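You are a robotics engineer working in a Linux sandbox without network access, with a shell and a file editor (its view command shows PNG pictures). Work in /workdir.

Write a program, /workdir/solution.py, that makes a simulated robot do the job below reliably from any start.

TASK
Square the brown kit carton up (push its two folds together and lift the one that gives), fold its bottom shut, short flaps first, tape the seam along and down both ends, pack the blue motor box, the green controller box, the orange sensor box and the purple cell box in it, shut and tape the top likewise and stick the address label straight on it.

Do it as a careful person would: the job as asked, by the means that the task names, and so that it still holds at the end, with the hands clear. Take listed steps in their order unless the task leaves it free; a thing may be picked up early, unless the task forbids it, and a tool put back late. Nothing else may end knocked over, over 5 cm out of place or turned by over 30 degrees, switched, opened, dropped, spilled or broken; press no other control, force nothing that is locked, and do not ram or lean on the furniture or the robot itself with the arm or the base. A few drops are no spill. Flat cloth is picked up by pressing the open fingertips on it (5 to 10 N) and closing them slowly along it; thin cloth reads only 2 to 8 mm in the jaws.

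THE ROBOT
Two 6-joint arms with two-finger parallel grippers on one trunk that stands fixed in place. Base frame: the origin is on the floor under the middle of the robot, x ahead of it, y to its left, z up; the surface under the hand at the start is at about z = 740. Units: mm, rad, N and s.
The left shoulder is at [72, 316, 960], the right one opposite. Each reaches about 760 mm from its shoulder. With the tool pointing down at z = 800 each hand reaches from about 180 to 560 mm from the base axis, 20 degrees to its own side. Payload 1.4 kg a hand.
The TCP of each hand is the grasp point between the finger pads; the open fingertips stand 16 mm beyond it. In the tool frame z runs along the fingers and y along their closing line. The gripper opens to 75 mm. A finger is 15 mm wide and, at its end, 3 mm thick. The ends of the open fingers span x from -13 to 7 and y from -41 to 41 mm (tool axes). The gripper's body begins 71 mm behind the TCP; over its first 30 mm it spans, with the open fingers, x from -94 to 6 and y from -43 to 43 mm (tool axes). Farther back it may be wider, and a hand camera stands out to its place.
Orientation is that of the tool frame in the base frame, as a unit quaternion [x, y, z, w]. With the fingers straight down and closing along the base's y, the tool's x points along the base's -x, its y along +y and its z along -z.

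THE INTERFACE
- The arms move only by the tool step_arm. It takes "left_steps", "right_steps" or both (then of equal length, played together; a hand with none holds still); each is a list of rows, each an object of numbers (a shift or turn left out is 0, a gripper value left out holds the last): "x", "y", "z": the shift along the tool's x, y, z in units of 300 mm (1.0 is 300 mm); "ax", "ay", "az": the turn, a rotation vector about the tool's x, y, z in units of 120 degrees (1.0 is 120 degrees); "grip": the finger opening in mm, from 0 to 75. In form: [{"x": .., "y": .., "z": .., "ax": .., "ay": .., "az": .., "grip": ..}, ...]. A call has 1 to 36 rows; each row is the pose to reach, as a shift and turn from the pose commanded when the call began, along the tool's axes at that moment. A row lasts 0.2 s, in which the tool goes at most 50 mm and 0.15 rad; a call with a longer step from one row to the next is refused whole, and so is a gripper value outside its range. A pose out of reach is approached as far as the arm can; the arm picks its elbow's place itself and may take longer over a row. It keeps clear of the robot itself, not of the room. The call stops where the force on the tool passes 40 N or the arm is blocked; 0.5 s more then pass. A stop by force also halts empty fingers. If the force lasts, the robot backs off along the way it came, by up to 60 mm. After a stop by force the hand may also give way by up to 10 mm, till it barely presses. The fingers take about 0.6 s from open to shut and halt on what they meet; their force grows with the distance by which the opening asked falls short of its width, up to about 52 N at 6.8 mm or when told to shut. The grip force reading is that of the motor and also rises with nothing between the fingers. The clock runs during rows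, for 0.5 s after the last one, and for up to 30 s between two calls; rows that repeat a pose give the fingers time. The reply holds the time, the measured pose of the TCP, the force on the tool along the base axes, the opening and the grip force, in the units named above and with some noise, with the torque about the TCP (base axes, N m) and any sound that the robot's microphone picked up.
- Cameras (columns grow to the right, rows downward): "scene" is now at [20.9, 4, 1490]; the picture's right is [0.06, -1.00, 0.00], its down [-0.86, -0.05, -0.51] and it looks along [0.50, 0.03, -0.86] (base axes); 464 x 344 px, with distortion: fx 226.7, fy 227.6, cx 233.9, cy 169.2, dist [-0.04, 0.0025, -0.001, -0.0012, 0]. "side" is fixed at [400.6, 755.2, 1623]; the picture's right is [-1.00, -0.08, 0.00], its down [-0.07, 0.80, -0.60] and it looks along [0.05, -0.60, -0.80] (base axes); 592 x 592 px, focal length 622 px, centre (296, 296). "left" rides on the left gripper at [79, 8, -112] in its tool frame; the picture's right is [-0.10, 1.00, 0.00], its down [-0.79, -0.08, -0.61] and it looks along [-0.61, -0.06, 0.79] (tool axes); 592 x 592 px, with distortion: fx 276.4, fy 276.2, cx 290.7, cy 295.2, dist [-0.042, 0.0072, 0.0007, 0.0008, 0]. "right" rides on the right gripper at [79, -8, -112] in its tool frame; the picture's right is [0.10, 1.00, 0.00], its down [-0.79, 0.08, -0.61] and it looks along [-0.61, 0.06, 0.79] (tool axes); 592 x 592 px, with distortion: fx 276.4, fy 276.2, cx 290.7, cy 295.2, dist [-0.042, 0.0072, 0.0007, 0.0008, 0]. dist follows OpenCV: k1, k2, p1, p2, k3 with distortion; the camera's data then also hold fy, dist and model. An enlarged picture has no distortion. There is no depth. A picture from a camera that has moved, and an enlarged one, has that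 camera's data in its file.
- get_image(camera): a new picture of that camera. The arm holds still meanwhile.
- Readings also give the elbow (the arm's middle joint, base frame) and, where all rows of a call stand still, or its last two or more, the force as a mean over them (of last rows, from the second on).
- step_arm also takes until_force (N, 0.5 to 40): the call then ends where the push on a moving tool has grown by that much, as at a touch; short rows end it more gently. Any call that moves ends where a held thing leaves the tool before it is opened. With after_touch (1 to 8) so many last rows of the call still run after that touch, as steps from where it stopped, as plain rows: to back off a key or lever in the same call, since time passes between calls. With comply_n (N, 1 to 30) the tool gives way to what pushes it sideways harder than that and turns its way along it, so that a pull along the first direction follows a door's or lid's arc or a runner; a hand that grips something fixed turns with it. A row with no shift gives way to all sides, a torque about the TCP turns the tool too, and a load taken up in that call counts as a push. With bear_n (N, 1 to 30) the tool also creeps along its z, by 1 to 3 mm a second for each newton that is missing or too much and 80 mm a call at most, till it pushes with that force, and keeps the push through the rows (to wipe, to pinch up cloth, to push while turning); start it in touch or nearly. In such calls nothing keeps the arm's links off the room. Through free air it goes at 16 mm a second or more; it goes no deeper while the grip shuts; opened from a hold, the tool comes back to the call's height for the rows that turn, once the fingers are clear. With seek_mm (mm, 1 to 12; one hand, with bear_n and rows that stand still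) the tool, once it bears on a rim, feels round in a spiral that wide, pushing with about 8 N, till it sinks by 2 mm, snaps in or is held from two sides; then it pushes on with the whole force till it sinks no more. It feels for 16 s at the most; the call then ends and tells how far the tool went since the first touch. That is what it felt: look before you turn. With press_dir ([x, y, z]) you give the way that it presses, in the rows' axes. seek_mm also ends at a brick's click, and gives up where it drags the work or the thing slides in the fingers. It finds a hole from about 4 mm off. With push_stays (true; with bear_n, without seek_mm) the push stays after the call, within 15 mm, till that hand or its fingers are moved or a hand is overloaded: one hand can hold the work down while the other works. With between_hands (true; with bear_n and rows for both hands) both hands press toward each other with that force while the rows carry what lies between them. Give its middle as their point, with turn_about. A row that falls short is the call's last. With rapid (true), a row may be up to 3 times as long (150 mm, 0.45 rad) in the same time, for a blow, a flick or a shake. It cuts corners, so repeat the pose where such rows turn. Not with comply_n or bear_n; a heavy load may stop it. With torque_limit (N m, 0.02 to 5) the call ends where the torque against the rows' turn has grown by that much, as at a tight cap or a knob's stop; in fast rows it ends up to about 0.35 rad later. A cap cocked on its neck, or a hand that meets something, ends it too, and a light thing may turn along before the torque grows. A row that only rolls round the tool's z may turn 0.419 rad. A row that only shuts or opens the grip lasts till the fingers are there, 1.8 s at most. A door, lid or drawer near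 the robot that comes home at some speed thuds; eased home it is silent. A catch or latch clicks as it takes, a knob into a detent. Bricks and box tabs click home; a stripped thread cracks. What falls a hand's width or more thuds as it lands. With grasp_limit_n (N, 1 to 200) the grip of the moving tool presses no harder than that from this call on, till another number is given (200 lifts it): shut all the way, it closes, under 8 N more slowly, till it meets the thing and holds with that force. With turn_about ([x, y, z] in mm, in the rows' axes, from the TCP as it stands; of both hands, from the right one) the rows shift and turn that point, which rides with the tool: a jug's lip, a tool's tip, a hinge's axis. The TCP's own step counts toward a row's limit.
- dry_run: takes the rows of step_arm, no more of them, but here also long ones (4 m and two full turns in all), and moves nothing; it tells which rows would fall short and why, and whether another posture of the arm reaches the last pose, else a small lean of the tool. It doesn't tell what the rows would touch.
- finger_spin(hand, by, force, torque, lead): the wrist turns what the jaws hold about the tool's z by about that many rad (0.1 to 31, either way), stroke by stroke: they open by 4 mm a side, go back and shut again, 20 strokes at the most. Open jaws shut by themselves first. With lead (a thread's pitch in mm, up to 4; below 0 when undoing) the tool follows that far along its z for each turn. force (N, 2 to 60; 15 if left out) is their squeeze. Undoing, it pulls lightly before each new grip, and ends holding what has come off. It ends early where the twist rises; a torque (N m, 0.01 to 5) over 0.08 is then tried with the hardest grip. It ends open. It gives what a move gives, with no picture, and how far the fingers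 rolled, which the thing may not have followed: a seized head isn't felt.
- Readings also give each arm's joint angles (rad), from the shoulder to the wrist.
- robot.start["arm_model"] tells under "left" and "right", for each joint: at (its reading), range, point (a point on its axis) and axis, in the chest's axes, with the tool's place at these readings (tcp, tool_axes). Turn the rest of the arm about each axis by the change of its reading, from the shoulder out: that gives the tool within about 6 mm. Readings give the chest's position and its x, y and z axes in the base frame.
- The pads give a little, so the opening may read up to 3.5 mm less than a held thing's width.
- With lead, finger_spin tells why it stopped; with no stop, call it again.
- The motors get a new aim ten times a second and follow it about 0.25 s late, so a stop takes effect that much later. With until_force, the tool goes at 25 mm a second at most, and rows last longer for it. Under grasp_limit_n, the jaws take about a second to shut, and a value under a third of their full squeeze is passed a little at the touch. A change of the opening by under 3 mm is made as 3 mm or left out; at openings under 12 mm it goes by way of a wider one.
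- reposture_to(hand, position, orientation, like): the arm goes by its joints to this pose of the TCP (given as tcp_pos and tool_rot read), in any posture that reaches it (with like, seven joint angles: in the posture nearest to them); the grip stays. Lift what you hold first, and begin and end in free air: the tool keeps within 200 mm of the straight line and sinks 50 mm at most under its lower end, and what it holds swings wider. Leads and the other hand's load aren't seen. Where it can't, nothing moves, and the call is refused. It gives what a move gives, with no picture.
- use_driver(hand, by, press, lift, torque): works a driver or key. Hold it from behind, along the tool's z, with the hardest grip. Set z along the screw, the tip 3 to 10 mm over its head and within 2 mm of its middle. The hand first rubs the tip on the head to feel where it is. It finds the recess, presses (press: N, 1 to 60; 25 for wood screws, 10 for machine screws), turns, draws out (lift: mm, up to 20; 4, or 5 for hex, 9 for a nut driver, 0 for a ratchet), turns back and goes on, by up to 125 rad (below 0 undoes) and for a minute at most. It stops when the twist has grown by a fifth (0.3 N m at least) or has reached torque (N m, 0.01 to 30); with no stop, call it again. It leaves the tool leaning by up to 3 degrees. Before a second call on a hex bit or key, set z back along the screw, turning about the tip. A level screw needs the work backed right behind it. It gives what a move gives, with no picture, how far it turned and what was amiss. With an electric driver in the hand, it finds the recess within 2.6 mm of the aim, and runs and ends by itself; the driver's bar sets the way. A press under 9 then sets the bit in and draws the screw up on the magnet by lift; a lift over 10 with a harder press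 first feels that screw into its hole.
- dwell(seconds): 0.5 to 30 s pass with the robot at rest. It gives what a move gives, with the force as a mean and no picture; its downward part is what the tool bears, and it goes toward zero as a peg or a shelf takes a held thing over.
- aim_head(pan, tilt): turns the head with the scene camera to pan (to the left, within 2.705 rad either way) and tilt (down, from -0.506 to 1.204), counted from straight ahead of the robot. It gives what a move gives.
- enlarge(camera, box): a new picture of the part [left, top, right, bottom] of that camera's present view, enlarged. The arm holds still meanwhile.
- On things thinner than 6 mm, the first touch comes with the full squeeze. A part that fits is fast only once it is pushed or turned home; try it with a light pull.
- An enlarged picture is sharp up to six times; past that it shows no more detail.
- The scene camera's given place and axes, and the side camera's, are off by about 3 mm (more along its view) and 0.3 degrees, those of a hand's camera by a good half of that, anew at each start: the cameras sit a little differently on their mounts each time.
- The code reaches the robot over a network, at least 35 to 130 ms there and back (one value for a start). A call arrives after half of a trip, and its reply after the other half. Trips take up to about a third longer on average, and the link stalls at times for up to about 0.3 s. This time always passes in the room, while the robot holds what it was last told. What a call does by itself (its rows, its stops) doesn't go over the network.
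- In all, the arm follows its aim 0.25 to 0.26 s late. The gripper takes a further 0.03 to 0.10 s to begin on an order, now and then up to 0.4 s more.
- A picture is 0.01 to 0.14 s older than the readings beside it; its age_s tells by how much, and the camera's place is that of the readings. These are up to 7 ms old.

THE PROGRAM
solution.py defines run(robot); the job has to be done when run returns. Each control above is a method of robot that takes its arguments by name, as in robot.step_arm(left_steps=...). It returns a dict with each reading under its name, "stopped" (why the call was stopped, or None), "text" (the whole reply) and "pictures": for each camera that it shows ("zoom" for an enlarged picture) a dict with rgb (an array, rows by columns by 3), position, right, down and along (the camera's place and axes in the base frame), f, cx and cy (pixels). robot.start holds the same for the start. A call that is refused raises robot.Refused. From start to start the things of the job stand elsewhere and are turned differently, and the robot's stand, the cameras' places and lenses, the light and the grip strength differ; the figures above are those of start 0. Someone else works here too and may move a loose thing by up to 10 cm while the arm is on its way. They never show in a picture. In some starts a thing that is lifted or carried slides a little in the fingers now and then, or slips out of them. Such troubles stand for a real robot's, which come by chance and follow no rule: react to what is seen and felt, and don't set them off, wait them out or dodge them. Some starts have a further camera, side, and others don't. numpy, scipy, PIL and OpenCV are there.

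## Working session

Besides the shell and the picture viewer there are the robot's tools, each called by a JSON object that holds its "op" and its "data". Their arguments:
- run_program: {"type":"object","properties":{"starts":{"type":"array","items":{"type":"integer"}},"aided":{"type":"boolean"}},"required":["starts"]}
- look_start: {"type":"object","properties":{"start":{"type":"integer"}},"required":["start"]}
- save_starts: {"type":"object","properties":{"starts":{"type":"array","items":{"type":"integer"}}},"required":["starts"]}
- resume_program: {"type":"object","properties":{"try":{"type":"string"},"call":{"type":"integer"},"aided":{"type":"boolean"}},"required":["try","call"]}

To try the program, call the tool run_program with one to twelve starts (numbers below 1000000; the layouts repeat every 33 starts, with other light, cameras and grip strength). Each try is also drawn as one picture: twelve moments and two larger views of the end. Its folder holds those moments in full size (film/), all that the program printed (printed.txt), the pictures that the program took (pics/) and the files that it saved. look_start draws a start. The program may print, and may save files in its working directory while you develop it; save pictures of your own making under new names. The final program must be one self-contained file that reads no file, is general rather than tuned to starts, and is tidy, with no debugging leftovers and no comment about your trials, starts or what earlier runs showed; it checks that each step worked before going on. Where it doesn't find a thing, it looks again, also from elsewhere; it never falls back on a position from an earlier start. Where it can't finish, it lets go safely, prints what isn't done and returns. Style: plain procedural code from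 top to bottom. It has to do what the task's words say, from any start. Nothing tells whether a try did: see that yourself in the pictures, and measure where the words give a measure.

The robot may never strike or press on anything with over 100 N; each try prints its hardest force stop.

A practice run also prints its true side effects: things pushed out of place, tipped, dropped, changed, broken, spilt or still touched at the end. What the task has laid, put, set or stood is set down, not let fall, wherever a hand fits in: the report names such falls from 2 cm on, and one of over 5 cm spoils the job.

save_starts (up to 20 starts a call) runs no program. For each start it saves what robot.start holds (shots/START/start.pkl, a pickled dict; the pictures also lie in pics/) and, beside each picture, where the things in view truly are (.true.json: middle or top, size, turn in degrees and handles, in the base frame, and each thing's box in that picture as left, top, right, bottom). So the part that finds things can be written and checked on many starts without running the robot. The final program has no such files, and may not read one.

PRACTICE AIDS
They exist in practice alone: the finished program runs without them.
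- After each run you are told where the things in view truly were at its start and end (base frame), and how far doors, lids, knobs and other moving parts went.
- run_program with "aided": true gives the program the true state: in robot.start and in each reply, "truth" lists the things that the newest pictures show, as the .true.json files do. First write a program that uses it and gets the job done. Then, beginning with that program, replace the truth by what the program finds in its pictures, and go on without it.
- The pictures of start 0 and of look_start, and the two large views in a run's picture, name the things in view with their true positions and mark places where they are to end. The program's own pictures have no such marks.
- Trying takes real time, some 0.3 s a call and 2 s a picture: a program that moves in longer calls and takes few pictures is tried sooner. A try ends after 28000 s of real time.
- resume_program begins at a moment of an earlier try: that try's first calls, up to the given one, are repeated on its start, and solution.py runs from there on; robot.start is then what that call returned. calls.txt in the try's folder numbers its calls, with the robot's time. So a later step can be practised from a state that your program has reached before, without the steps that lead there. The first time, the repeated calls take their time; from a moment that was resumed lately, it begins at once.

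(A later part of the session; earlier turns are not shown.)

```bash
cd /workdir && cat src/see.py src/cal.py src/carton.py
```

```text
# ---------------------------------------------------------------- cameras

def camera_pose(pic):
    R = np.column_stack([pic["right"], pic["down"], pic["along"]])
    return pose(pic["position"], Rotation.from_matrix(R).as_matrix())


def picture(camera, points=None):
    """A new picture with its camera's true pose under "C"; with points, an enlargement round them."""
    if points is None:
        pic = dict(call("get_image", camera=camera)["pictures"][camera])
    else:
        whole = S["lens"][camera]
        C = where(camera) @ S["mount"][camera] if camera in HANDS else whole["C"]
        px = project(whole, C, points)
        h, w = whole["rgb"].shape[:2]
        middle, half = (px.min(0) + px.max(0)) / 2, min(0.5, max(1 / 12, (np.ptp(px, axis=0) / (w, h)).max() / 2)) * vec(w, h)
        middle = np.clip(middle, half, (w, h) - half)
        box = [int(round(v)) for v in (*(middle - half), *(middle + half))]
        pic = dict(call("enlarge", camera=camera, box=box)["pictures"]["zoom"])
    if camera in HANDS:
        pic["q"] = under_load(camera, joints_for(camera, camera_pose(pic) @ inv(S["given mount"][camera]))[0])
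        pic["C"] = true_pose(camera, pic["q"]) @ S["mount"][camera]
    else:
        pic["C"] = camera_pose(pic) @ S["mount"][camera]
    if points is None:
        S["lens"][camera] = pic
    return pic


def project(pic, C, points):
    """Pixels of base-frame points in a picture taken from camera pose C."""
    p = (np.asarray(points, float) - C[:3, 3]) @ C[:3, :3]
    depth = np.maximum(p[..., 2], 1.0)
    a, b = np.clip(p[..., 0] / depth, -2, 2), np.clip(p[..., 1] / depth, -2, 2)
    k1, k2, p1, p2, k3 = pic.get("dist", np.zeros(5))
    r = a * a + b * b
    a, b = a * k + 2 * p1 * a * b + p2 * (r + 2 * a * a), b * k + p1 * (r + 2 * b * b) + 2 * p2 * a * b
    return np.stack([pic["cx"] - 0.5 + pic["f"] * a, pic["cy"] - 0.5 + pic.get("fy", pic["f"]) * b], -1)


def rays(pic, C, pixels):
    K = np.array([[pic["f"], 0, pic["cx"] - 0.5], [0, pic.get("fy", pic["f"]), pic["cy"] - 0.5], [0, 0, 1]])
    p = cv2.undistortPoints(np.asarray(pixels, float).reshape(-1, 1, 2), K, np.asarray(pic.get("dist", np.zeros(5)), float))[:, 0]
    return np.column_stack([p, np.ones(len(p))]) @ C[:3, :3].T


def on_plane(pic, C, pixels, height):
    d = rays(pic, C, pixels)
    return C[:3, 3] + d * ((height - C[2, 3]) / np.minimum(d[:, 2], -1e-3))[:, None]


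def plan_view(pic, image, height, area, step=2.0):
    """An image of a picture laid out on a level plane: rows go along x, columns along y."""
    x, y = np.meshgrid(np.arange(area[0], area[1], step), np.arange(area[2], area[3], step), indexing="ij")
    px = project(pic, pic["C"], np.stack([x, y, np.full_like(x, height)], -1)).astype(np.float32)
    return cv2.remap(np.asarray(image, np.float32), px[..., 0], px[..., 1], cv2.INTER_LINEAR)


def find_shape(pic, likeness, height, shape, size, yaws, area, step=2.0, rim=8.0):
    """The best place and turn for a level shape that is alike inside and unlike round it, and its score.
    shape(x, y) tells how far outside a point lies; size is how far the shape reaches from its origin."""
    view = plan_view(pic, likeness, height, area, step)
    n = int((size + 2 * rim) / step)
    x, y = np.meshgrid(np.arange(-n, n + 1) * step, np.arange(-n, n + 1) * step, indexing="ij")
    best = None, -1.0
    for yaw in yaws:
        c, s = math.cos(math.radians(yaw)), math.sin(math.radians(yaw))
        out = shape(c * x + s * y, c * y - s * x)
        inside, ring = np.clip(0.5 - out / step, 0, 1), np.clip(0.5 - (out - rim) / step, 0, 1)
        ring = ring - inside
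        score = cv2.filter2D(view, -1, inside / inside.sum() - 0.5 * ring / ring.sum(), borderType=cv2.BORDER_CONSTANT)
        i, j = np.unravel_index(score.argmax(), score.shape)
        if score[i, j] > best[1]:
            best = pose([area[0] + i * step, area[2] + j * step, height], rot(Z, yaw)), float(score[i, j])
    return best


def oblong(half):
    return lambda x, y: np.maximum(np.abs(x) - half[0], np.abs(y) - half[1])


# ---------------------------------------------------------------- fitting models to pictures

CORNERS = np.array([[a, b, c] for a in (-1, 1) for b in (-1, 1) for c in (-1, 1)], float)


def brownness(pic):
    if "brown" not in pic:
        rgb = cv2.GaussianBlur(np.asarray(pic["rgb"], np.float32), (0, 0), 0.7)
        pic["light"] = rgb.sum(2)
        pic["brown"] = (rgb[..., 1] - rgb[..., 2]) / (pic["light"] + 40)
    return pic["brown"]


def sample(image, pixels):
    p = np.asarray(pixels, np.float32)
    return cv2.remap(image, p[..., 0], p[..., 1], cv2.INTER_LINEAR, borderMode=cv2.BORDER_REPLICATE)


def outline(pic, C, blocks, spacing=6.0):
    """Points on the outline of some blocks (pose, half size): block, place in it, pixel, outward normal."""
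    h, w = pic["rgb"].shape[:2]
    mask = np.zeros((2 * h, 2 * w), np.uint8)
    which, local, ahead, middle = [], [], [], []
    for k, (T, half) in enumerate(blocks):
        corners = CORNERS * half
        if ((at(T, corners) - C[:3, 3]) @ C[:3, 2]).min() < 30:
            continue
        px = project(pic, C, at(T, corners))
        hull = cv2.convexHull(px.astype(np.float32), returnPoints=False)[:, 0]
        rim = []
        for a, b in zip(hull, np.roll(hull, -1)):
            n = int(min(200, np.linalg.norm(px[a] - px[b]) / spacing))
            rim.append(corners[a] + np.linspace(0, 1, 6)[:, None] * (corners[b] - corners[a]))
            if n:
                p = corners[a] + ((np.arange(n) + 0.5) / n)[:, None] * (corners[b] - corners[a])
                which += [k] * n
                local.append(p)
                ahead.append(at(T, p + unit(corners[b] - corners[a])))
                middle += [px.mean(0)] * n
        cv2.fillPoly(mask, [np.int32((project(pic, C, at(T, np.vstack(rim))) * 2 + 0.5) * 8)], 1, shift=3)
    if not which:
        return np.zeros(0, int), np.zeros((0, 3)), np.zeros((0, 2)), np.zeros((0, 2))
    which, local = np.array(which), np.vstack(local)
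    px = project(pic, C, place(blocks, which, local))
    along = project(pic, C, np.vstack(ahead)) - px
    normal = along[:, ::-1] * (1, -1) / (np.linalg.norm(along, axis=1, keepdims=True) + 1e-9)
    normal *= np.sign(((px - np.array(middle)) * normal).sum(1, keepdims=True))
    keep = (px > 3).all(1) & (px < (w - 4, h - 4)).all(1)
    for d in (1.2, 4, 8):
        probe = np.clip(np.int32((px + d * normal) * 2 + 1), 0, (2 * w - 1, 2 * h - 1))
        keep &= mask[probe[:, 1], probe[:, 0]] == 0
    return which[keep], local[keep], px[keep], normal[keep]


def place(blocks, which, local):
    T = np.array([b[0] for b in blocks])[which]
    return np.einsum("nij,nj->ni", T[:, :3, :3], local) + T[:, :3, 3]


def brown_edges(pic, px, normal, reach):
    """How far along each normal the brown card ends, and whether that edge was seen."""
    steps = np.arange(-reach - 5, reach + 5.01, 0.5)
    line = px[:, None] + steps[None, :, None] * normal[:, None]
    brown, light = sample(brownness(pic), line), sample(pic["light"], line)
    drop = brown[:, 7:-13] - brown[:, 13:-7]
    drop = np.where((light[:, 20:] > 0.5 * light[:, :-20]) & (brown[:, :-20] - brown[:, 20:] > 0.04), drop, 0)
    s = steps[10:-10]
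    best = (drop * np.exp(-0.5 * (s / reach) ** 2)).argmax(1)
    near = np.abs(s[None] - s[best][:, None]) <= 1.5
    weight = np.where(near, np.maximum(drop - 0.6 * drop[np.arange(len(px)), best][:, None], 0), 0) + 1e-9 * near
    return (weight * s).sum(1) / weight.sum(1), drop[np.arange(len(px)), best] > 0.025


def fit(pics, build, x, sigma, reaches, guess=None, edges=brown_edges):
    """Fits numbers x, each good to about sigma, so that the blocks that build(x) gives with the camera poses
    lie on the edges in the pictures. Gives x, and for each picture how many outline points agree of how many."""
    start, x, sigma = np.array(x, float), np.array(x if guess is None else guess, float), np.array(sigma, float)
    for reach in reaches:
        cameras, blocks = build(x)
        found = []
        for pic, C in zip(pics, cameras):
            which, local, px, normal = outline(pic, C, blocks)
            shift, seen = edges(pic, px, normal, reach) if len(px) else (np.zeros(0), np.zeros(0, bool))
            found.append((which[seen], local[seen], (px + shift[:, None] * normal)[seen], normal[seen], len(px)))

        def misses(x):
            cameras, blocks = build(x)
            return np.concatenate([((project(pic, C, place(blocks, f[0], f[1])) - f[2]) * f[3]).sum(1)
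                                   for pic, C, f in zip(pics, cameras, found)])

        r = misses(x)
        J = np.column_stack([(misses(x + d) - r) / 0.01 for d in np.diag(sigma) * 0.01])
        step = np.zeros(len(x))
        for scale in (reach / 2, reach / 3, reach / 4, reach / 5):
            weight = 0.3 / max(1.0, reach / 6) ** 2 / (1 + ((r + J @ step) / max(scale, 0.6)) ** 2)
            step = -np.linalg.solve(J.T @ (J * weight[:, None]) + np.eye(len(x)), J.T @ (weight * r) + (x - start) / sigma)
        x = x + step * sigma
    parts = np.split(np.abs(misses(x)), np.cumsum([len(f[0]) for f in found])[:-1])
    return x, [(int((p < 1.5).sum()), f[4]) for p, f in zip(parts, found)]


# ---------------------------------------------------------------- the carton

CARD, LONG, SHORT, HIGH_WALL = 3.5, 220.0, 150.0, 101.0
WALLS = ("front", "right", "back", "left")


def panels(T, angle, flaps=None):
    """The carton's twelve panels. T lies under the middle of its front wall, x along it, z into the carton;
    angle is that between the walls; flaps holds the angle by which each (wall, end) is folded in."""
    hinge = T @ pose([-LONG / 2, 0, CARD])
    blocks = {}
    for wall, length, turn in zip(WALLS, (LONG, SHORT) * 2, (angle, 180 - angle) * 2):
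        middle = hinge @ pose([length / 2, 0, -CARD / 2])
        blocks[wall] = middle, vec(length / 2, HIGH_WALL / 2, CARD / 2)
        inset, reach = (0.0, 77.0) if length == LONG else (CARD, 69.0)
        for end in (-1, 1):
            crease = middle @ pose([0, end * (HIGH_WALL / 2 - inset), 0], rot(X, end * (flaps or {}).get((wall, end), 0.0)))
            blocks[wall, end] = crease @ pose([0, end * (inset + reach / 2), 0]), vec(length / 2 - 3, reach / 2, CARD / 2)
        hinge = hinge @ pose([length, 0, 0], rot(Y, -turn))
    return blocks


# ---------------------------------------------------------------- learning where the hands truly are

PARK = {h: pose([190, 500 * SIDE[h], 985], tool_axes(-Z, -X)) for h in HANDS}


def on_table(x):
    return pose([x[0], x[1], TABLE], rot(Z, x[2]))


def table_numbers(T):
    return vec(T[0, 3], T[1, 3], math.degrees(math.atan2(T[1, 0], T[0, 0])))


def find_flat_carton():
    """The pose of the flat carton, and the picture that shows it."""
    for pan, tilt in ((0.0, 1.04), (0.2, 0.95), (-0.2, 1.15)):
        call("aim_head", pan=pan, tilt=tilt)
        pic = picture("scene")
        brown = np.clip((brownness(pic) - 0.04) / 0.04, 0, 1)
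        T, score = find_shape(pic, brown, TABLE + 9, oblong((185, 125)), 224, range(-135, -44, 3), (150, 800, -450, 450), 4.0, 12.0)
        if score < 0.6:
            continue
        pic = picture("scene", at(T, CORNERS * (215, 160, 0)))
        x, agree = fit([pic], lambda x: ([pic["C"]], list(panels(on_table(x), 2).values())),
                       table_numbers(T @ pose([-75, 0, 0])), (15, 15, 4), (14, 8, 5, 3))
        if agree[0][0] > 0.3 * agree[0][1]:
            return on_table(x), pic
    raise Trouble("I can't find the flat carton")


def viewpoints(hand, target, count):
    """Poses in widely different postures from which the hand's camera sees a point."""
    s, choices = SIDE[hand], []
    for x, y, z, roll in itertools.product((220, 300, 380, 460), (150, 230, 310), (960, 1030), range(0, 360, 20)):
        eye = vec(x, s * y, z)
        R = tool_axes(target - eye, rot(Z, roll) @ X) @ rot(Y, 25)
        T = pose(eye - R @ vec(79, 0, -112), R)
        q, margin = motor_joints(hand, T)
        body = at(T, [[0, 41, 16], [0, -41, 16], [100, 0, -112], [-94, 0, -90], WRIST])
        clear = body[:, 2].min() > 845 and (s * body[:, 1]).min() > 35 and 185 < body[:, 0].min() and body[:, 0].max() < 570
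        if margin > 0.15 and q[1] > 0.1 and q[2] < 2.3 and clear and np.linalg.norm(target - eye) < 450:
            choices.append((q * (1, 1, 1, 1, 1.5, 0.6), T))
    if len(choices) < count:
        raise Trouble("the carton is out of the hands' sight")
    chosen = [min(choices, key=lambda c: c[0][5])]
    while len(chosen) < count:
        chosen.append(max(choices, key=lambda c: min(np.linalg.norm(c[0] - d[0]) for d in chosen)))
    return [T for _, T in sorted(chosen, key=lambda c: c[0][5])]


def fingertip_pixel(light, guess):
    u, v = np.int32(np.round(guess))
    big = cv2.resize(light[v - 16:v + 24, u - 16:u + 16], None, fx=4, fy=4, interpolation=cv2.INTER_CUBIC)
    dark, bright = np.percentile(big[-24:], 15), np.median(big[:40])
    parts = cv2.connectedComponents(np.uint8(big < (dark + bright) / 2))[1]
    rows, columns = np.nonzero(parts == np.bincount(parts[-1], parts[-1] > 0).argmax())
    if bright < 1.5 * dark + 20 or rows.min() < 4:
        return guess
    return vec(u - 16.4 + columns[rows < rows.min() + 6].mean() / 4, v - 16.5 + rows.min() / 4)


def camera_mount(hand, pics):
    """Where the camera sits on the hand, from where it sees the open fingertips."""
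    M, tips = S["given mount"][hand], np.array([[6.2, -39.15, 16], [6.2, 39.15, 16]])
    light = np.sort([np.asarray(p["rgb"], np.float32).sum(2) for p in pics], 0)[-2]
    guess = project(pics[0], M, tips)
    seen = np.array([fingertip_pixel(light, g) for g in guess])
    J = np.column_stack([(project(pics[0], shifted(M, d), tips) - guess).ravel() for d in np.eye(3)])
    return shifted(M, np.linalg.solve(J.T @ J + np.eye(3) * 0.05, J.T @ (seen - guess).ravel()))


def solve_errors(carton, scene, pics):
    """Fits the arms' errors, the head camera's error and the carton's place to the pictures of the carton."""
    mounts = {h: camera_mount(h, pics[h]) for h in HANDS}
    arm = [1.0, 1.5, 1.5, 3.5, 2.5, 3.5, 10, 10, 7, 0.4, 0.4, 0.05] + [0.7] * 3 + [0.17] * 3

    def mount(hand, x):
        return pose(TIP) @ nudge(x[12:18]) @ pose(-TIP) @ mounts[hand]

    def cameras(hand, x):
        return [true_pose(hand, p["q"], x[:12]) @ mount(hand, x) for p in pics[hand]]

    flat = list(panels(carton, 2).values())
    first = [fit(pics[h], lambda x: (cameras(h, x), flat), np.zeros(18), arm, (40, 30, 20, 12, 8))[0] for h in HANDS]
    x, agree = fit([scene] + pics["left"] + pics["right"],
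                   lambda x: ([scene["C"] @ nudge(x[3:9])] + cameras("left", x[9:27]) + cameras("right", x[27:]),
                              list(panels(on_table(x), 2).values())),
                   np.r_[table_numbers(carton), np.zeros(42)], [8, 8, 2, 3, 3, 6, 0.3, 0.3, 0.3] + arm * 2, (6, 4, 3, 3),
                   np.r_[table_numbers(carton), np.zeros(6), first[0], first[1]])
    good = np.array([a > 0.3 * n for a, n in agree[1:]])
    if min(part.mean() for part in np.split(good, 2)) < 0.7:
        return None
    S["mount"]["scene"] = S["mount"]["scene"] @ nudge(x[3:9])
    S["lens"]["scene"]["C"] = camera_pose(S["lens"]["scene"]) @ S["mount"]["scene"]
    for h, part in zip(HANDS, (x[9:27], x[27:])):
        S["error"][h], S["mount"][h] = part[:12], mount(h, part)
        S["aim"][h] = true_pose(h, joints_for(h, S["sent"][h])[0])
    return on_table(x)


def calibrate():
    """Looks at the flat carton with every camera; gives the carton's pose."""
    start = S["robot"].start["pictures"]
    S["given mount"] = {h: inv(read_pose(h)) @ camera_pose(start[h]) for h in HANDS}
    S["mount"] = dict(S["given mount"], scene=np.eye(4))
    S["lens"] = {h: start[h] for h in HANDS}
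    for _ in range(3):
        travel(PARK, grips={h: 75 for h in HANDS})
        carton, scene = find_flat_carton()
        views = {h: viewpoints(h, at(carton, [75, 0, 0]), 5) for h in HANDS}
        pics = {h: [] for h in HANDS}
        for k in range(5):
            travel({h: views[h][k] for h in HANDS}, hold=2)
            for h in HANDS:
                pics[h].append(picture(h))
        note("calibration", (carton, scene, pics))
        carton = solve_errors(carton, scene, pics)
        if carton is not None:
            return carton
    raise Trouble("the hands' cameras don't agree on where the carton is")


# ---------------------------------------------------------------- finding the squared carton

STANCES = {"lying": rot(X, 0), "bottom up": rot(X, -90), "bottom away": rot(X, 180), "upright": rot(X, 90), "on end": rot(Y, -90) @ rot(X, -90)}
SHORT_FLAPS, LONG_FLAPS = ("left", "right"), ("front", "back")
BOTTOM, TOP = -1, 1
HALF = vec(LONG / 2 + CARD, SHORT / 2 + CARD)


def carton_pose(stance, x):
    """The pose of the carton's middle from its x, y, turn and the angle between its walls."""
    lying = CARD + SHORT / 2 * math.sin(math.radians(x[3]))
    height = {"bottom up": HIGH_WALL / 2 + 77, "upright": (HIGH_WALL + CARD) / 2, "on end": HALF[0]}.get(stance, lying)
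    return pose([x[0], x[1], TABLE + height], rot(Z, x[2]) @ STANCES[stance])


def tube(stance, x, flaps=None):
    a = math.radians(x[3])
    foot = pose([-SHORT / 2 * math.cos(a), 0, -CARD - SHORT / 2 * math.sin(a)])
    return panels(carton_pose(stance, x) @ foot, x[3], S["flaps"] if flaps is None else flaps)


def carton_is(stance, x):
    S["things"]["carton"] = list(tube(stance, x).values())


def silhouette(pic, blocks, scale):
    mask = np.zeros([n // scale for n in pic["rgb"].shape[:2]], np.uint8)
    for px in project(pic, pic["C"], np.array([at(T, CORNERS * half) for T, half in blocks]).reshape(-1, 8, 3)):
        cv2.fillConvexPoly(mask, cv2.convexHull(np.int32(((px + 0.5) / scale - 0.5) * 8)), 1, shift=3)
    return mask > 0


def climb(score, x, steps, rounds=4):
    """Climbs to the best score near x with ever finer steps."""
    x, best = np.array(x, float), score(x)
    for size in 0.5 ** np.arange(rounds):
        for _ in range(12):
            before = best
            for d in np.diag(steps)[np.flatnonzero(steps)] * size:
                for trial in (x + d, x - d):
                    value = score(trial)
                    if value > best:
                        x, best = trial, value
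                        break
            if best == before:
                break
    return x, best


def match_carton(pic, stance, x, rigid, widely):
    """The carton's numbers that fit a picture's brown best, and the share of its outline that is seen there."""
    h, w = pic["rgb"].shape[:2]
    brown = cv2.resize(np.clip((brownness(pic) - 0.055) / 0.015, -1, 1), (w // 2, h // 2), interpolation=cv2.INTER_AREA)

    def score(x):
        return brown[silhouette(pic, tube(stance, x).values(), 2)].sum() if 5 < x[3] < 136 else -1e9

    starts = [np.array(x, float)]
    if widely:
        starts += [x + vec(a, b, c, 0) for a in (-70, 70) for b in (-70, 70) for c in (-40, 0, 40)]
    x = max((climb(score, s, (16, 16, 8, 0 if rigid else 12), 3) for s in starts), key=lambda c: c[1])[0]
    x, agree = fit([pic], lambda x: ([pic["C"]], list(tube(stance, x).values())), x, (10, 10, 5, 0.3 if rigid else 8), (8, 5, 3, 3))
    return x, agree[0][0] / max(1, agree[0][1])


def find_carton(stance, x, others=(), rigid=False):
    """Looks for the carton, which should be near x; gives its stance and its numbers."""
    travel(PARK)
    for tilt, span in ((1.04, 230), (0.95, 400), (1.15, 400)):
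        if span > 230:
            call("aim_head", pan=0.0, tilt=tilt)
            picture("scene")
        pic = picture("scene", vec(x[0], x[1], TABLE + 110) + CORNERS * (span - 40, span, 110))
        note("carton", (pic, stance, x, dict(S["flaps"])))
        found = [(*match_carton(pic, stance, x, rigid, span > 230), stance)]
        if found[0][1] < 0.7:
            found += [(*match_carton(pic, s, x, rigid, True), s) for s in (stance, *others)]
        x2, share, stance2 = max(found, key=lambda f: f[1])
        report(stance2, x2, share)
        if share > 0.5:
            carton_is(stance2, x2)
            return stance2, x2
    raise Trouble("I can't find the carton")
```

```bash
cd /workdir && cat src/things.py src/square.py src/flaps.py src/tape.py
```

```text
# ---------------------------------------------------------------- finding the other things

BOXES = {"blue": (vec(37.5, 25, 14), 241, 18), "green": (vec(42.5, 27, 11), 146, 17),
         "orange": (vec(30, 22.5, 12), 33, 10), "purple": (vec(31, 20, 11), 293, 18)}
BOARD = TABLE + 8
LABEL, FEEDER = vec(57, 38, 0), (pose([26, 0, -37.5]), vec(59, 60, 37.5))
ROLL = vec(-107, 58.5, 0)


def colours(pic):
    """Hue in degrees, strength of colour and brightness of each pixel."""
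    rgb = cv2.GaussianBlur(np.asarray(pic["rgb"], np.float32), (0, 0), 0.7)
    a, b = ((rgb[..., k] - rgb[..., k + 1]) / (rgb.sum(2) + 40) for k in (0, 1))
    return np.degrees(np.arctan2(b, a)), np.hypot(a, b), rgb.mean(2)


def hued(pic, hue, spread, least=0.06):
    """1 where a picture has a hue, -1 where it has another, 0 where it is grey."""
    hues, strength, _ = colours(pic)
    return np.clip((spread - np.abs((hues - hue + 180) % 360 - 180)) / 3, -1, 1) * np.clip((strength - least) / 0.04 + 0.5, 0, 1)


def disc(centre, radius, heights):
    return np.array([centre + vec(radius * math.cos(a), radius * math.sin(a), z) for a in np.arange(24) * math.pi / 12 for z in heights])


def match(pic, guesses, parts):
    """Shifts and turns level poses till the parts (corners, likeness), painted in order, cover what is most like them.
    Gives the best pose, and the pixels under the last part."""
    likeness = np.array([like for _, like in parts])
    canvas = np.zeros(likeness.shape[1:], np.uint8)

    def score(T):
        canvas[:] = 0
        for k, (corners, _) in enumerate(parts):
            cv2.fillConvexPoly(canvas, cv2.convexHull(np.int32(project(pic, pic["C"], at(T, corners)) * 8)), k + 1, shift=3)
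        x, y, w, h = cv2.boundingRect(canvas)
        return sum(like[y:y + h, x:x + w][canvas[y:y + h, x:x + w] == k + 1].sum() for k, like in enumerate(likeness))

    def best_near(T):
        x = climb(lambda x: score(T @ pose([x[0], x[1], 0], rot(Z, x[2]))), np.zeros(3), (4, 4, 6), 5)[0]
        return T @ pose([x[0], x[1], 0], rot(Z, x[2]))

    T = max(map(best_near, guesses), key=score)
    score(T)
    return T, canvas == len(parts)


def share_of(likeness, pixels):
    return likeness[pixels].sum() / max(1, pixels.sum())


def round_about(T, span):
    return T[0, 3] - span, T[0, 3] + span, T[1, 3] - span, T[1, 3] + span


def see_box(pic, area, name, hidden=(), floor=BOARD):
    """A box's pose (its middle, x along it) in an area of the table, or None."""
    half, hue, spread = BOXES[name]
    hues, strength, light = colours(pic)
    like = hued(pic, hue, spread + np.interp(strength, (0.18, 0.24), (0, 10)), 0.05)
    like[silhouette(pic, [(T, size + 4) for T, size in hidden], 1)] = 0
    pale = np.clip((0.05 - strength) / 0.02, 0, 1) * np.clip(light / 120, 0, 1)
    T = find_shape(pic, np.maximum(like, 0) * (hues % 360 > 22) * np.clip(strength / 0.25, 0.3, 1), floor + half[2], oblong(half + 2), 55, range(0, 180, 15), area, 3.0)[0]
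    wood = cv2.dilate(np.float32(like < -0.5), np.ones((41, 41)))
    T, inside = match(pic, [T @ pose(0 * Z, rot(Z, a)) for a in (0, 45, 90, 135)], [(CORNERS * half, like + 0.4 * pale * wood)])
    return T if share_of(like, inside) > 0.15 else None


def see_gun(pic, area):
    """The tape gun's pose, from its red core and handle, or None."""
    red = hued(pic, 1, 10, 0.1)

    def shape(x, y):
        return np.minimum(np.hypot(x, y) - 37, oblong((66, 13))(x + 127, y + 25))

    T, score = find_shape(pic, np.maximum(red, 0), TABLE + 50, shape, 200, range(-90, 150, 5), area, 4.0, 12.0)
    if score < 0.4:
        return None
    red -= 0.3 * (1 - np.abs(red)) * np.clip(colours(pic)[2] / 100, 0, 1)
    T, core = match(pic, [shifted(T, -21 * Z)], [(CORNERS * (64.5, 10, 15.5) + (-127.5, -25, 0), red), (disc(0 * Z, 36.5, [27.5]), red)])
    return T @ pose(-ROLL) if share_of(red, core) > 0.4 else None


def see_label(pic, area):
    """The pose of the label on its feeder, with x toward the feeder's back, or None."""
    _, strength, light = colours(pic)
    view = plan_view(pic, light, TABLE + 75, area, 4.0)
    dark, bright = np.percentile(view[view > 0], (2, 99))
    white = np.clip((light - dark) / (bright - dark) * 4 - 2, -1, 1) * (strength < 0.12)

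    def shape(x, y):
        return np.where(x < -30, 100, oblong(LABEL)(x, y))

    T, score = find_shape(pic, (white + 1) / 2, TABLE + 75, shape, 70, range(-60, 61, 5), area, 3.0, 18.0)
    T, paper = match(pic, [T], [(at(FEEDER[0], CORNERS * (FEEDER[1] - (4, 4, 0))), -white), (CORNERS * LABEL, white)])
    feeder = silhouette(pic, [(T @ FEEDER[0], FEEDER[1])], 1) & ~paper
    return T if score > 0.4 and share_of(white, paper) > 0.2 and share_of(white, feeder) < -0.3 else None


def gun_blocks(G):
    """The tape gun: roller, roll, handle and side plate. G lies in the roller, with -x toward the handle."""
    return [(G, vec(12, 12, 26), 12), (G @ pose(ROLL), vec(55, 55, 29), 55), (G @ pose([-228, 33.5, 0]), vec(71, 11, 17)),
            (G @ pose([-50, 18, 0], rot(Z, -20)), vec(50, 22, 29))]


def it_is(name, T):
    """Notes where a thing lies, and gives that pose."""
    S["places"][name] = T
    S["things"][name] = gun_blocks(T) if name == "gun" else [(T, LABEL), (T @ FEEDER[0], FEEDER[1])] if name == "label" else [(T, BOXES[name][0])]
    return T


def see(name, pic, area):
    if name in BOXES:
        return see_box(pic, area, name, S["things"].get("carton", ()))
    return see_gun(pic, area) if name == "gun" else see_label(pic, area)


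def find(name, area):
    """Looks for a thing in an area with the head's camera, then all over the table, then with the head turned."""
    travel(PARK)
    side = 1 if name in BOXES else -1
    for pan, region in ((0.0, area), (0.0, (190, 720, -660, 660)), (0.35 * side, (190, 720, -660, 660))):
        if pan:
            call("aim_head", pan=pan, tilt=1.04)
            picture("scene")
        T = see(name, picture("scene", [[x, y, z] for x in region[:2] for y in region[2:] for z in (TABLE, TABLE + 75)]), region)
        if T is not None:
            middle = T @ pose(ROLL - (35, 0, 0)) if name == "gun" else T
            T = see(name, picture("scene", at(middle, CORNERS * (170 if name == "gun" else 90, 90, 40))), round_about(middle, 170))
        if pan:
            call("aim_head", pan=0.0, tilt=1.04)
            picture("scene")
        if T is not None:
            report_thing(name, T)
            return it_is(name, T)
    raise Trouble(f"I can't find the {name}" + " box" * (name in BOXES))


def find_easel(pic):
    """The leaning sheet behind the carton, from the nearest of its brown drawings."""
    brown = (brownness(pic) > 0.05) & ~silhouette(pic, [(T, half + 16) for name, blocks in S["things"].items() if name != "table" for T, half, *_ in blocks], 1)
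    rows = np.flatnonzero(plan_view(pic, brown, TABLE, (500, 900, -220, 80), 4.0).mean(1) > 0.08)
    foot = 500 + 4 * rows[0] - 25 if len(rows) else 900
    S["things"]["easel"] = [(pose([foot, 0, TABLE], rot(Y, 33)) @ pose([20, 0, 150]), vec(20, 350, 160))]


def survey(flat):
    """Finds all the things round the flat carton."""
    S["things"]["carton"] = list(panels(flat, 2).values())
    find("gun", (250, 700, -560, -120))
    find("label", (300, 700, -640, -320))
    area = (200, 680, 100, 600)
    for name in ("purple", "green", "blue", "orange"):
        find(name, area)
        area = round_about(pose(np.mean([T[:3, 3] for name, T in S["places"].items() if name in BOXES], 0)), 200)
    find_easel(picture("scene"))


# ---------------------------------------------------------------- squaring the carton up

EDGE = vec(6, 0, 16)


def heading(yaw):
    u = rot(Z, yaw) @ X
    return u, np.cross(Z, u)


def together(steps, **options):
    return move({h: [step[h] for step in steps] for h in steps[0]}, **options)


def leaning(u, inward):
    """Fingers down, leaning along u and closing along it, with the camera toward the robot."""
    return tool_axes(math.tan(math.radians(inward)) * u - Z, np.cross(u, Z))


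def wall_pose(point, inward, dip, slant):
    """Both fingertips on a wall at a point: slant off the wall's plane, and in it dip below the way ahead."""
    ahead = np.cross(Z, inward) * -np.sign(inward[1])
    d = math.cos(math.radians(dip)) * ahead - math.sin(math.radians(dip)) * Z
    return tip_pose(point, tool_axes(math.cos(math.radians(slant)) * d + math.sin(math.radians(slant)) * inward, inward), EDGE)


def drag_flat(T, goal):
    """Draws the flat carton over the table with two fingertips on it."""
    points = {"left": vec(-70, -30, 8), "right": vec(110, -30, 12)}

    def on(T, h):
        return tip_pose(at(T, points[h]), leaning(T[:3, 0], 10 * SIDE[h]))

    way = {h: on(goal, h)[:3, 3] - on(T, h)[:3, 3] for h in HANDS}
    travel({h: shifted(on(T, h), 80 * Z) for h in HANDS}, grips={h: 0 for h in HANDS})
    move({h: [shifted(on(T, h), 15 * Z), shifted(on(T, h), -3 * Z), pressing(h, on(T, h), -6 * Z)]
          + [pressing(h, on(blend(T, goal, t), h), -6 * Z + 3 * unit(way[h])) for t in (0.05, 0.5, 1)] for h in HANDS}, speed=100)
    move({h: [where(h), shifted(where(h), 80 * Z)] for h in HANDS})


def lift_fold(T, height):
    """Pushes the two folds together, lifts the right one and takes it over past the square, so that the carton stays up."""
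    o, u = T[:3, 3], T[:3, 0]
    L, R = tip_pose(o - 118 * u, leaning(u, 35)), tip_pose(o + 268 * u + height * Z, leaning(u, -35))
    travel({"left": shifted(L, 90 * Z), "right": shifted(R, 90 * Z)}, grips={h: 0 for h in HANDS})
    move({"left": [shifted(L, 15 * Z), shifted(L, -5 * Z)], "right": [shifted(R, 15 * Z), R]}, speed=90)
    settle({"right": R}, 0.8)
    lag = (S["aim"]["right"][:3, 3] - R[:3, 3]) * Z
    L = tip_pose(at(where("left"), TIP), L[:3, :3])
    move({"left": pressing("left", L, -20 * Z), "right": pressing("right", shifted(R, lag - 14 * u), -3 * u)}, speed=70)
    fold, stop = at(where("right"), TIP), at(L, TIP)
    show('touch'); print('fold',(fold-o)@T[:3,:3],'stop',(stop-o)@T[:3,:3])

    def arc(angle, push):
        point = fold - SHORT * u + SHORT * (rot(np.cross(u, Z), angle) @ u) - min(5, angle / 2.4) * Z
        return pressing("right", tip_pose(point, R[:3, :3]), push if np.ndim(push) else push * unit(stop - point))

    def both(angle, push):
        return {"left": pressing("left", L, push / 2 * u - (12 + push / 3) * Z), "right": arc(angle, push)}

    for steps in (((0, 30), (4.5, 32)), ((8, 28), (13, 18), (25, 11)), ((45, 7), (70, 6), (92, 5))):
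        if together([both(*step) for step in steps], speed=90):
            return
        show(f'arc{steps[-1]}')
        if (at(where("right"), TIP) - at(S["aim"]["right"], TIP)) @ u < steps[-1][1] * 0.9:
            return
    fold = at(where("right"), TIP) + SHORT * (u - Z) + 2.6 * u + 5 * Z
    move({"left": pressing("left", L, 3 * u - 10 * Z), "right": [arc(98, -4.5 * u - 4 * Z), arc(98, -3 * u - 14 * Z)]}, speed=70)
    L = where("left")
    move({"left": [L, shifted(L, 30 * Z - 20 * u), shifted(L, 150 * Z - 150 * u)]}, speed=150)
    move({"right": [arc(angle, -2 * u - 12 * Z) for angle in (110, 122, 133)]}, speed=70)
    show('over',['right'])
    call("dwell", seconds=6)
    move({"right": [arc(133, 0 * Z)] + [shifted(arc(angle, 0 * Z), 6 * Z) for angle in (120, 105, 90)]}, speed=80)


def hands_up(height=70):
    """Takes both hands off what they touch, up and outward."""
    move({h: [where(h), shifted(where(h), height * Z + 0.3 * height * SIDE[h] * Y)] for h in HANDS}, speed=150)


def push_lying(x, goal_y):
    """Pushes the lying carton sideways by the foot of a wall."""
    u, w = heading(x[2])
    hand = "left" if goal_y < x[1] else "right"
    foot = vec(x[0], x[1], TABLE + 12) - SHORT / 2 * math.cos(math.radians(x[3])) * u

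    def beside(middle, u, gap):
        return wall_pose(middle - SIDE[hand] * (HALF[0] + gap) * u, SIDE[hand] * u, 90, 42)

    end = vec(x[0], goal_y, foot[2])
    travel({hand: shifted(beside(foot, u, 45), 170 * Z)}, grips={hand: 70})
    move({hand: [shifted(beside(foot, u, 45), 45 * Z), beside(foot, u, 12), beside(foot, u, -5), beside(end, -Y, -6),
                 beside(end, -Y, 20), shifted(beside(end, -Y, 50), 170 * Z)]}, speed=120)


# ---------------------------------------------------------------- folding flaps


def mouth(stance, x):
    """The middle of the carton's upper opening, the way along its seam (to the right) and the way across it (ahead)."""
    return at(carton_pose(stance, x), [0, 0, 0]) + HIGH_WALL / 2 * Z, *heading(x[2])


def from_side(hand, u, lean, ahead):
    """Fingers pointing down, inward from the hand's own side and a little ahead, with the camera outward."""
    inward = SIDE[hand] * u
    return rot(u, ahead) @ tool_axes(math.sin(math.radians(lean)) * inward - math.cos(math.radians(lean)) * Z, -inward)


def on_flap(hinge, inward, angle, R, radius=None):
    """A fingertip on the outside of a flap that is folded in by an angle: the tool's pose, and the ways into and along the flap."""
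    a = math.radians(angle)
    along, into = math.cos(a) * Z + math.sin(a) * inward, math.cos(a) * inward - math.sin(a) * Z
    radius = radius or np.interp(angle, (-45, 0, 35, 60, 90), (75, 57, 62, 60, 54))
    return tip_pose(hinge + radius * along - np.interp(angle, (110, 165), (4, 11)) * into, R), np.array([into, along])


def shortfall(hand, T, tip, ways):
    """How far a point of the tool lags behind its place along some ways, in mm and as the pushes in N that would make up for it."""
    lag = ways @ (at(T, tip) - at(where(hand), tip))
    softness = np.array([ways @ (at(pressing(hand, T, way, tip), tip) - at(T, tip)) for way in ways])
    return lag, np.linalg.solve(softness.T, lag)


def fold(step, angles, push):
    """Both hands fold their flaps in, equally hard and as hard as the creases turn out to need; gives that push, or None if they stick."""
    slip = dict.fromkeys(HANDS, 0.5)
    for angle in angles:
        share = min(1.0, angle / 15)
        for _ in range(4):
            if move({h: pressing(h, T, vec(share * push, share * slip[h]) @ ways) for h, (T, ways) in step(angle).items()}, speed=110):
                return None
            lags = {h: shortfall(h, T, TIP, ways) for h, (T, ways) in step(angle).items()}
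            if DEV.get('film'): snap('s','side',vec(420,0,900),420)
            tell('%d %.1f '%(angle,push)+str({h[0]:(lags[h][0].round().tolist(),round(float(slip[h]),1),force(h).round(0).tolist()) for h in HANDS}))
            if share < 1:
                break
            push = float(np.clip(push + 0.4 * sum(need[0] for _, need in lags.values()), 3, 13))
            slip = {h: np.clip(slip[h] + 0.6 * lags[h][1][1], -2, 3) for h in HANDS}
            if max(lag.max() for lag, _ in lags.values()) < (8 if angle < 80 else 12) or push == 13:
                break
    return push


def fold_short_flaps(o, u, w, deepest):
    def step(angle):
        return {h: on_flap(o - SIDE[h] * (LONG + CARD) / 2 * u - CARD * Z + 12 * w, SIDE[h] * u, angle,
                           from_side(h, u, np.interp(angle, (110, 165), (30, 11)), 12)) for h in HANDS}

    def free(angle, up=0):
        return {h: shifted(s[0], up * Z) for h, s in step(angle).items()}

    travel(free(-35, 50), grips={h: 40 for h in HANDS})
    together([free(-35), free(-12)], speed=100)
    push = fold(step, (6, 20, 35, 50), 5.5)
    move({}, grips={h: 0 for h in HANDS})
    if push:
        fold(step, (68, 86, 105, 125, deepest - 15, deepest), push)
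    together([free(deepest - 15), free(125), free(100), free(60, 20), free(60, 90)], speed=120)


def finger_across(o, u, w, beyond, push, up=0.0, along=-45.0):
    """The left fingers lying nearly flat over the left long flap, their tips so far beyond the seam."""
    T = tip_pose(o + along * u - beyond * w + (2 + up) * Z, rot(Z, 25) @ from_side("left", -w, 70, 0), EDGE)
    return pressing("left", T, -push * Z, EDGE)


def fold_long_flaps(o, u, w):
    """Folds both long flaps down; the left fingers end across the seam and hold them there."""
    half = (SHORT + CARD) / 2
    R = {"left": rot(Z, 25) @ from_side("left", -w, 55, 0), "right": from_side("right", -w, 50, 0)}

    def step(angle):
        return {h: on_flap(o - 10 * u + SIDE[h] * half * w, -SIDE[h] * w, angle, R[h]) for h in HANDS}

    def free(angle, up=0):
        return {h: shifted(s[0], up * Z) for h, s in step(angle).items()}

    travel(free(-28, 40), grips={"left": 0, "right": 70})
    together([free(-28), free(-10)], speed=100)
    fold(step, (6, 18, 30, 43, 58, 74, 90), 7.8)
    aside = on_flap(o + 45 * u - half * w, w, 90, R["right"], 48)[0]
    move({"left": finger_across(o, u, w, -28, 12), "right": pressing("right", aside, -14 * Z)}, speed=80); show('aside')
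    move({"left": [finger_across(o, u, w, -14, 6, 9), finger_across(o, u, w, 20, 4, 16), finger_across(o, u, w, 20, 17)]}, speed=80); show('both')
    T = where("right")
    move({"right": [T, shifted(T, 25 * Z - 25 * w), shifted(T, 70 * Z - 110 * w)]}, speed=150)


# ---------------------------------------------------------------- taping

GUN_HOLD = pose([-196, 33.5, -4], tool_axes(vec(0.2, 0, -0.98), X))
GUN_BALLS = np.array([[0, 0, z, 14] for z in (-13, 13)] + [[x, 33.5, 0, 18] for x in (-235, -260, -285)] + [[-32, 14, 0, 28]]
                     + [[-107 + 28 * math.cos(a), 58.5 + 28 * math.sin(a), z, 27] for a in range(6) for z in (-5, 5)], float)
ROLLER = 12.0


def holding(hand, T, balls, weight=0.0, centre=(0, 0, 0)):
    """Notes that a hand carries a thing, which lies at T in the tool's frame."""
    S["held"][hand] = np.column_stack([at(T, balls[:, :3]), balls[:, 3]])
    S["load"][hand] = weight, at(T, centre)


def heard(sound):
    return any(line.startswith("heard") and sound in line for line in S["reply"]["text"].split("\n"))


def tape_seam(o, u, w, hold):
    """Rolls tape up the far end, along the seam and down the near end; hold is the tool's pose in the gun's frame."""
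    frame, roller = pose(o + 2 * Z, np.column_stack([-u, -w, Z])), inv(hold)[:3, 3]
    end, trim, finger = HALF[0] + ROLLER, np.zeros(3), where("left")

    def tool(along, up, lean):
        x = -(rot(w, -lean) @ Z)
        return pose(at(frame, [along, 0, up]), np.column_stack([x, np.cross(-w, x), -w])) @ hold

    def roll(stops, free=(), within=6.0, speed=70):
        """Goes by stops (along, up, lean, push along, push up), and makes up for what the roller lags on the free axes."""
        ripped = False
        for _ in range(3):
            if move({"right": [pressing("right", tool(*s[:3]), frame[:3, :3] @ (trim + (s[3], 0, s[4])), roller) for s in stops],
                     "left": [pressing("left", finger, 0.5 * s[3] * u - 24 * Z, EDGE) for s in stops]}, speed=speed, turn=0.5):
                raise Trouble("the tape gun was held up")
            ripped, stops = ripped or heard("rip"), stops[-1:]
            G=where('right')@inv(hold); print(f"[{DEV['n']}] {np.array(stops[0])} at {at(inv(frame),G[:3,3])} lean {math.degrees(math.atan2(G[:3,0]@u,-G[2,0])):.0f} roll {math.degrees(math.asin(G[2,2])):.0f} trim {trim} F {force('right')@frame[:3,:3]} L {at(inv(frame),at(where('left'),EDGE))} {force('left')@frame[:3,:3]} apart {between(*(arm_balls(h,where(h),width(h)) for h in HANDS)):.0f}",[l for l in S['reply']['text'].split('\n') if 'hear' in l])
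            if not free:
                break
            lag, need = shortfall("right", tool(*stops[0][:3]), roller, frame[:3, free].T)
            trim[list(free)] = np.clip(trim[list(free)] + 0.7 * need, -2.5, 2.5)
            if np.abs(lag).max() < within:
                break
        return ripped

    def look(n,d):
        if DEV.get('film'): snap(n,'side',at(frame,[d,0,-10]),300); tell()

    travel({"right": shifted(tool(-end - 30, -20, 3), -60 * w)})
    roll([(-end - 28, -45, 3, 0, 0), (-end - 14, -62, 3, 0, 0)], (1, 2), speed=120)
    roll([(-end, -62, 3, 0, 0), (-end, -62, 3, 6, 0)])
    roll([(-end, -18, 3, 6, 0.8)], (1, 2), 10)
    roll([(-end, -8, 4, 2, 0.8), (-end + 3, 20, 7, 0.8, 0.8), (-end + 26, 20, 10, 0.8, 0)], (0, 1, 2), 9)
    trim[2] = 0
    roll([(-end + 26, ROLLER, 10, 0.8, -8)], (0, 1), 10)
    roll([(-30, ROLLER, 10, 0.8, -8)], (0, 1), 10); look('mid',0)
    S['trim']=trim; mark('mid')
    finger = finger_across(o, u, w, -48, 0, along=10)
    move({"left": [where("left"), shifted(where("left"), 18 * Z), shifted(finger, 18 * Z), finger]}, speed=120)
    finger = where("left")
    roll([(-30, ROLLER, 10, 0.8, -8)]); look('back',0)
    roll([(50, ROLLER, 15, 0.8, -8), (end - 32, ROLLER, 30, 0.8, -7)], (0, 1), 10); look('end',end)
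    S['trim']=trim; mark('end')
    roll([(end - 24, ROLLER, 35, 0.5, -2), (end - 14, ROLLER + 6, 40, 0.5, 0), (end + 14, ROLLER + 2, 47, 0.5, 0), (end + 14, -22, 47, 0, -0.5)], (0, 1, 2), 8); look('out',end)
    trim[0] = 0
    roll([(end, -22, 47, 0, 0), (end, -22, 47, -6, 0)]); look('last',end)
    roll([(end, -60, 47, -6, -0.8)], (1, 2), 10); look('down',end)
    mark('down')
    roll([(end + 8, -60, 25, -4, -0.8)]); look('cut',end)
    trim[:] = 0
    roll([(end + 8, -60, 25, 0, 0), (end + 45, -50, 25, 0, 0), (end + 45, 40, 20, 0, 0)], speed=120); look('off',end)
```

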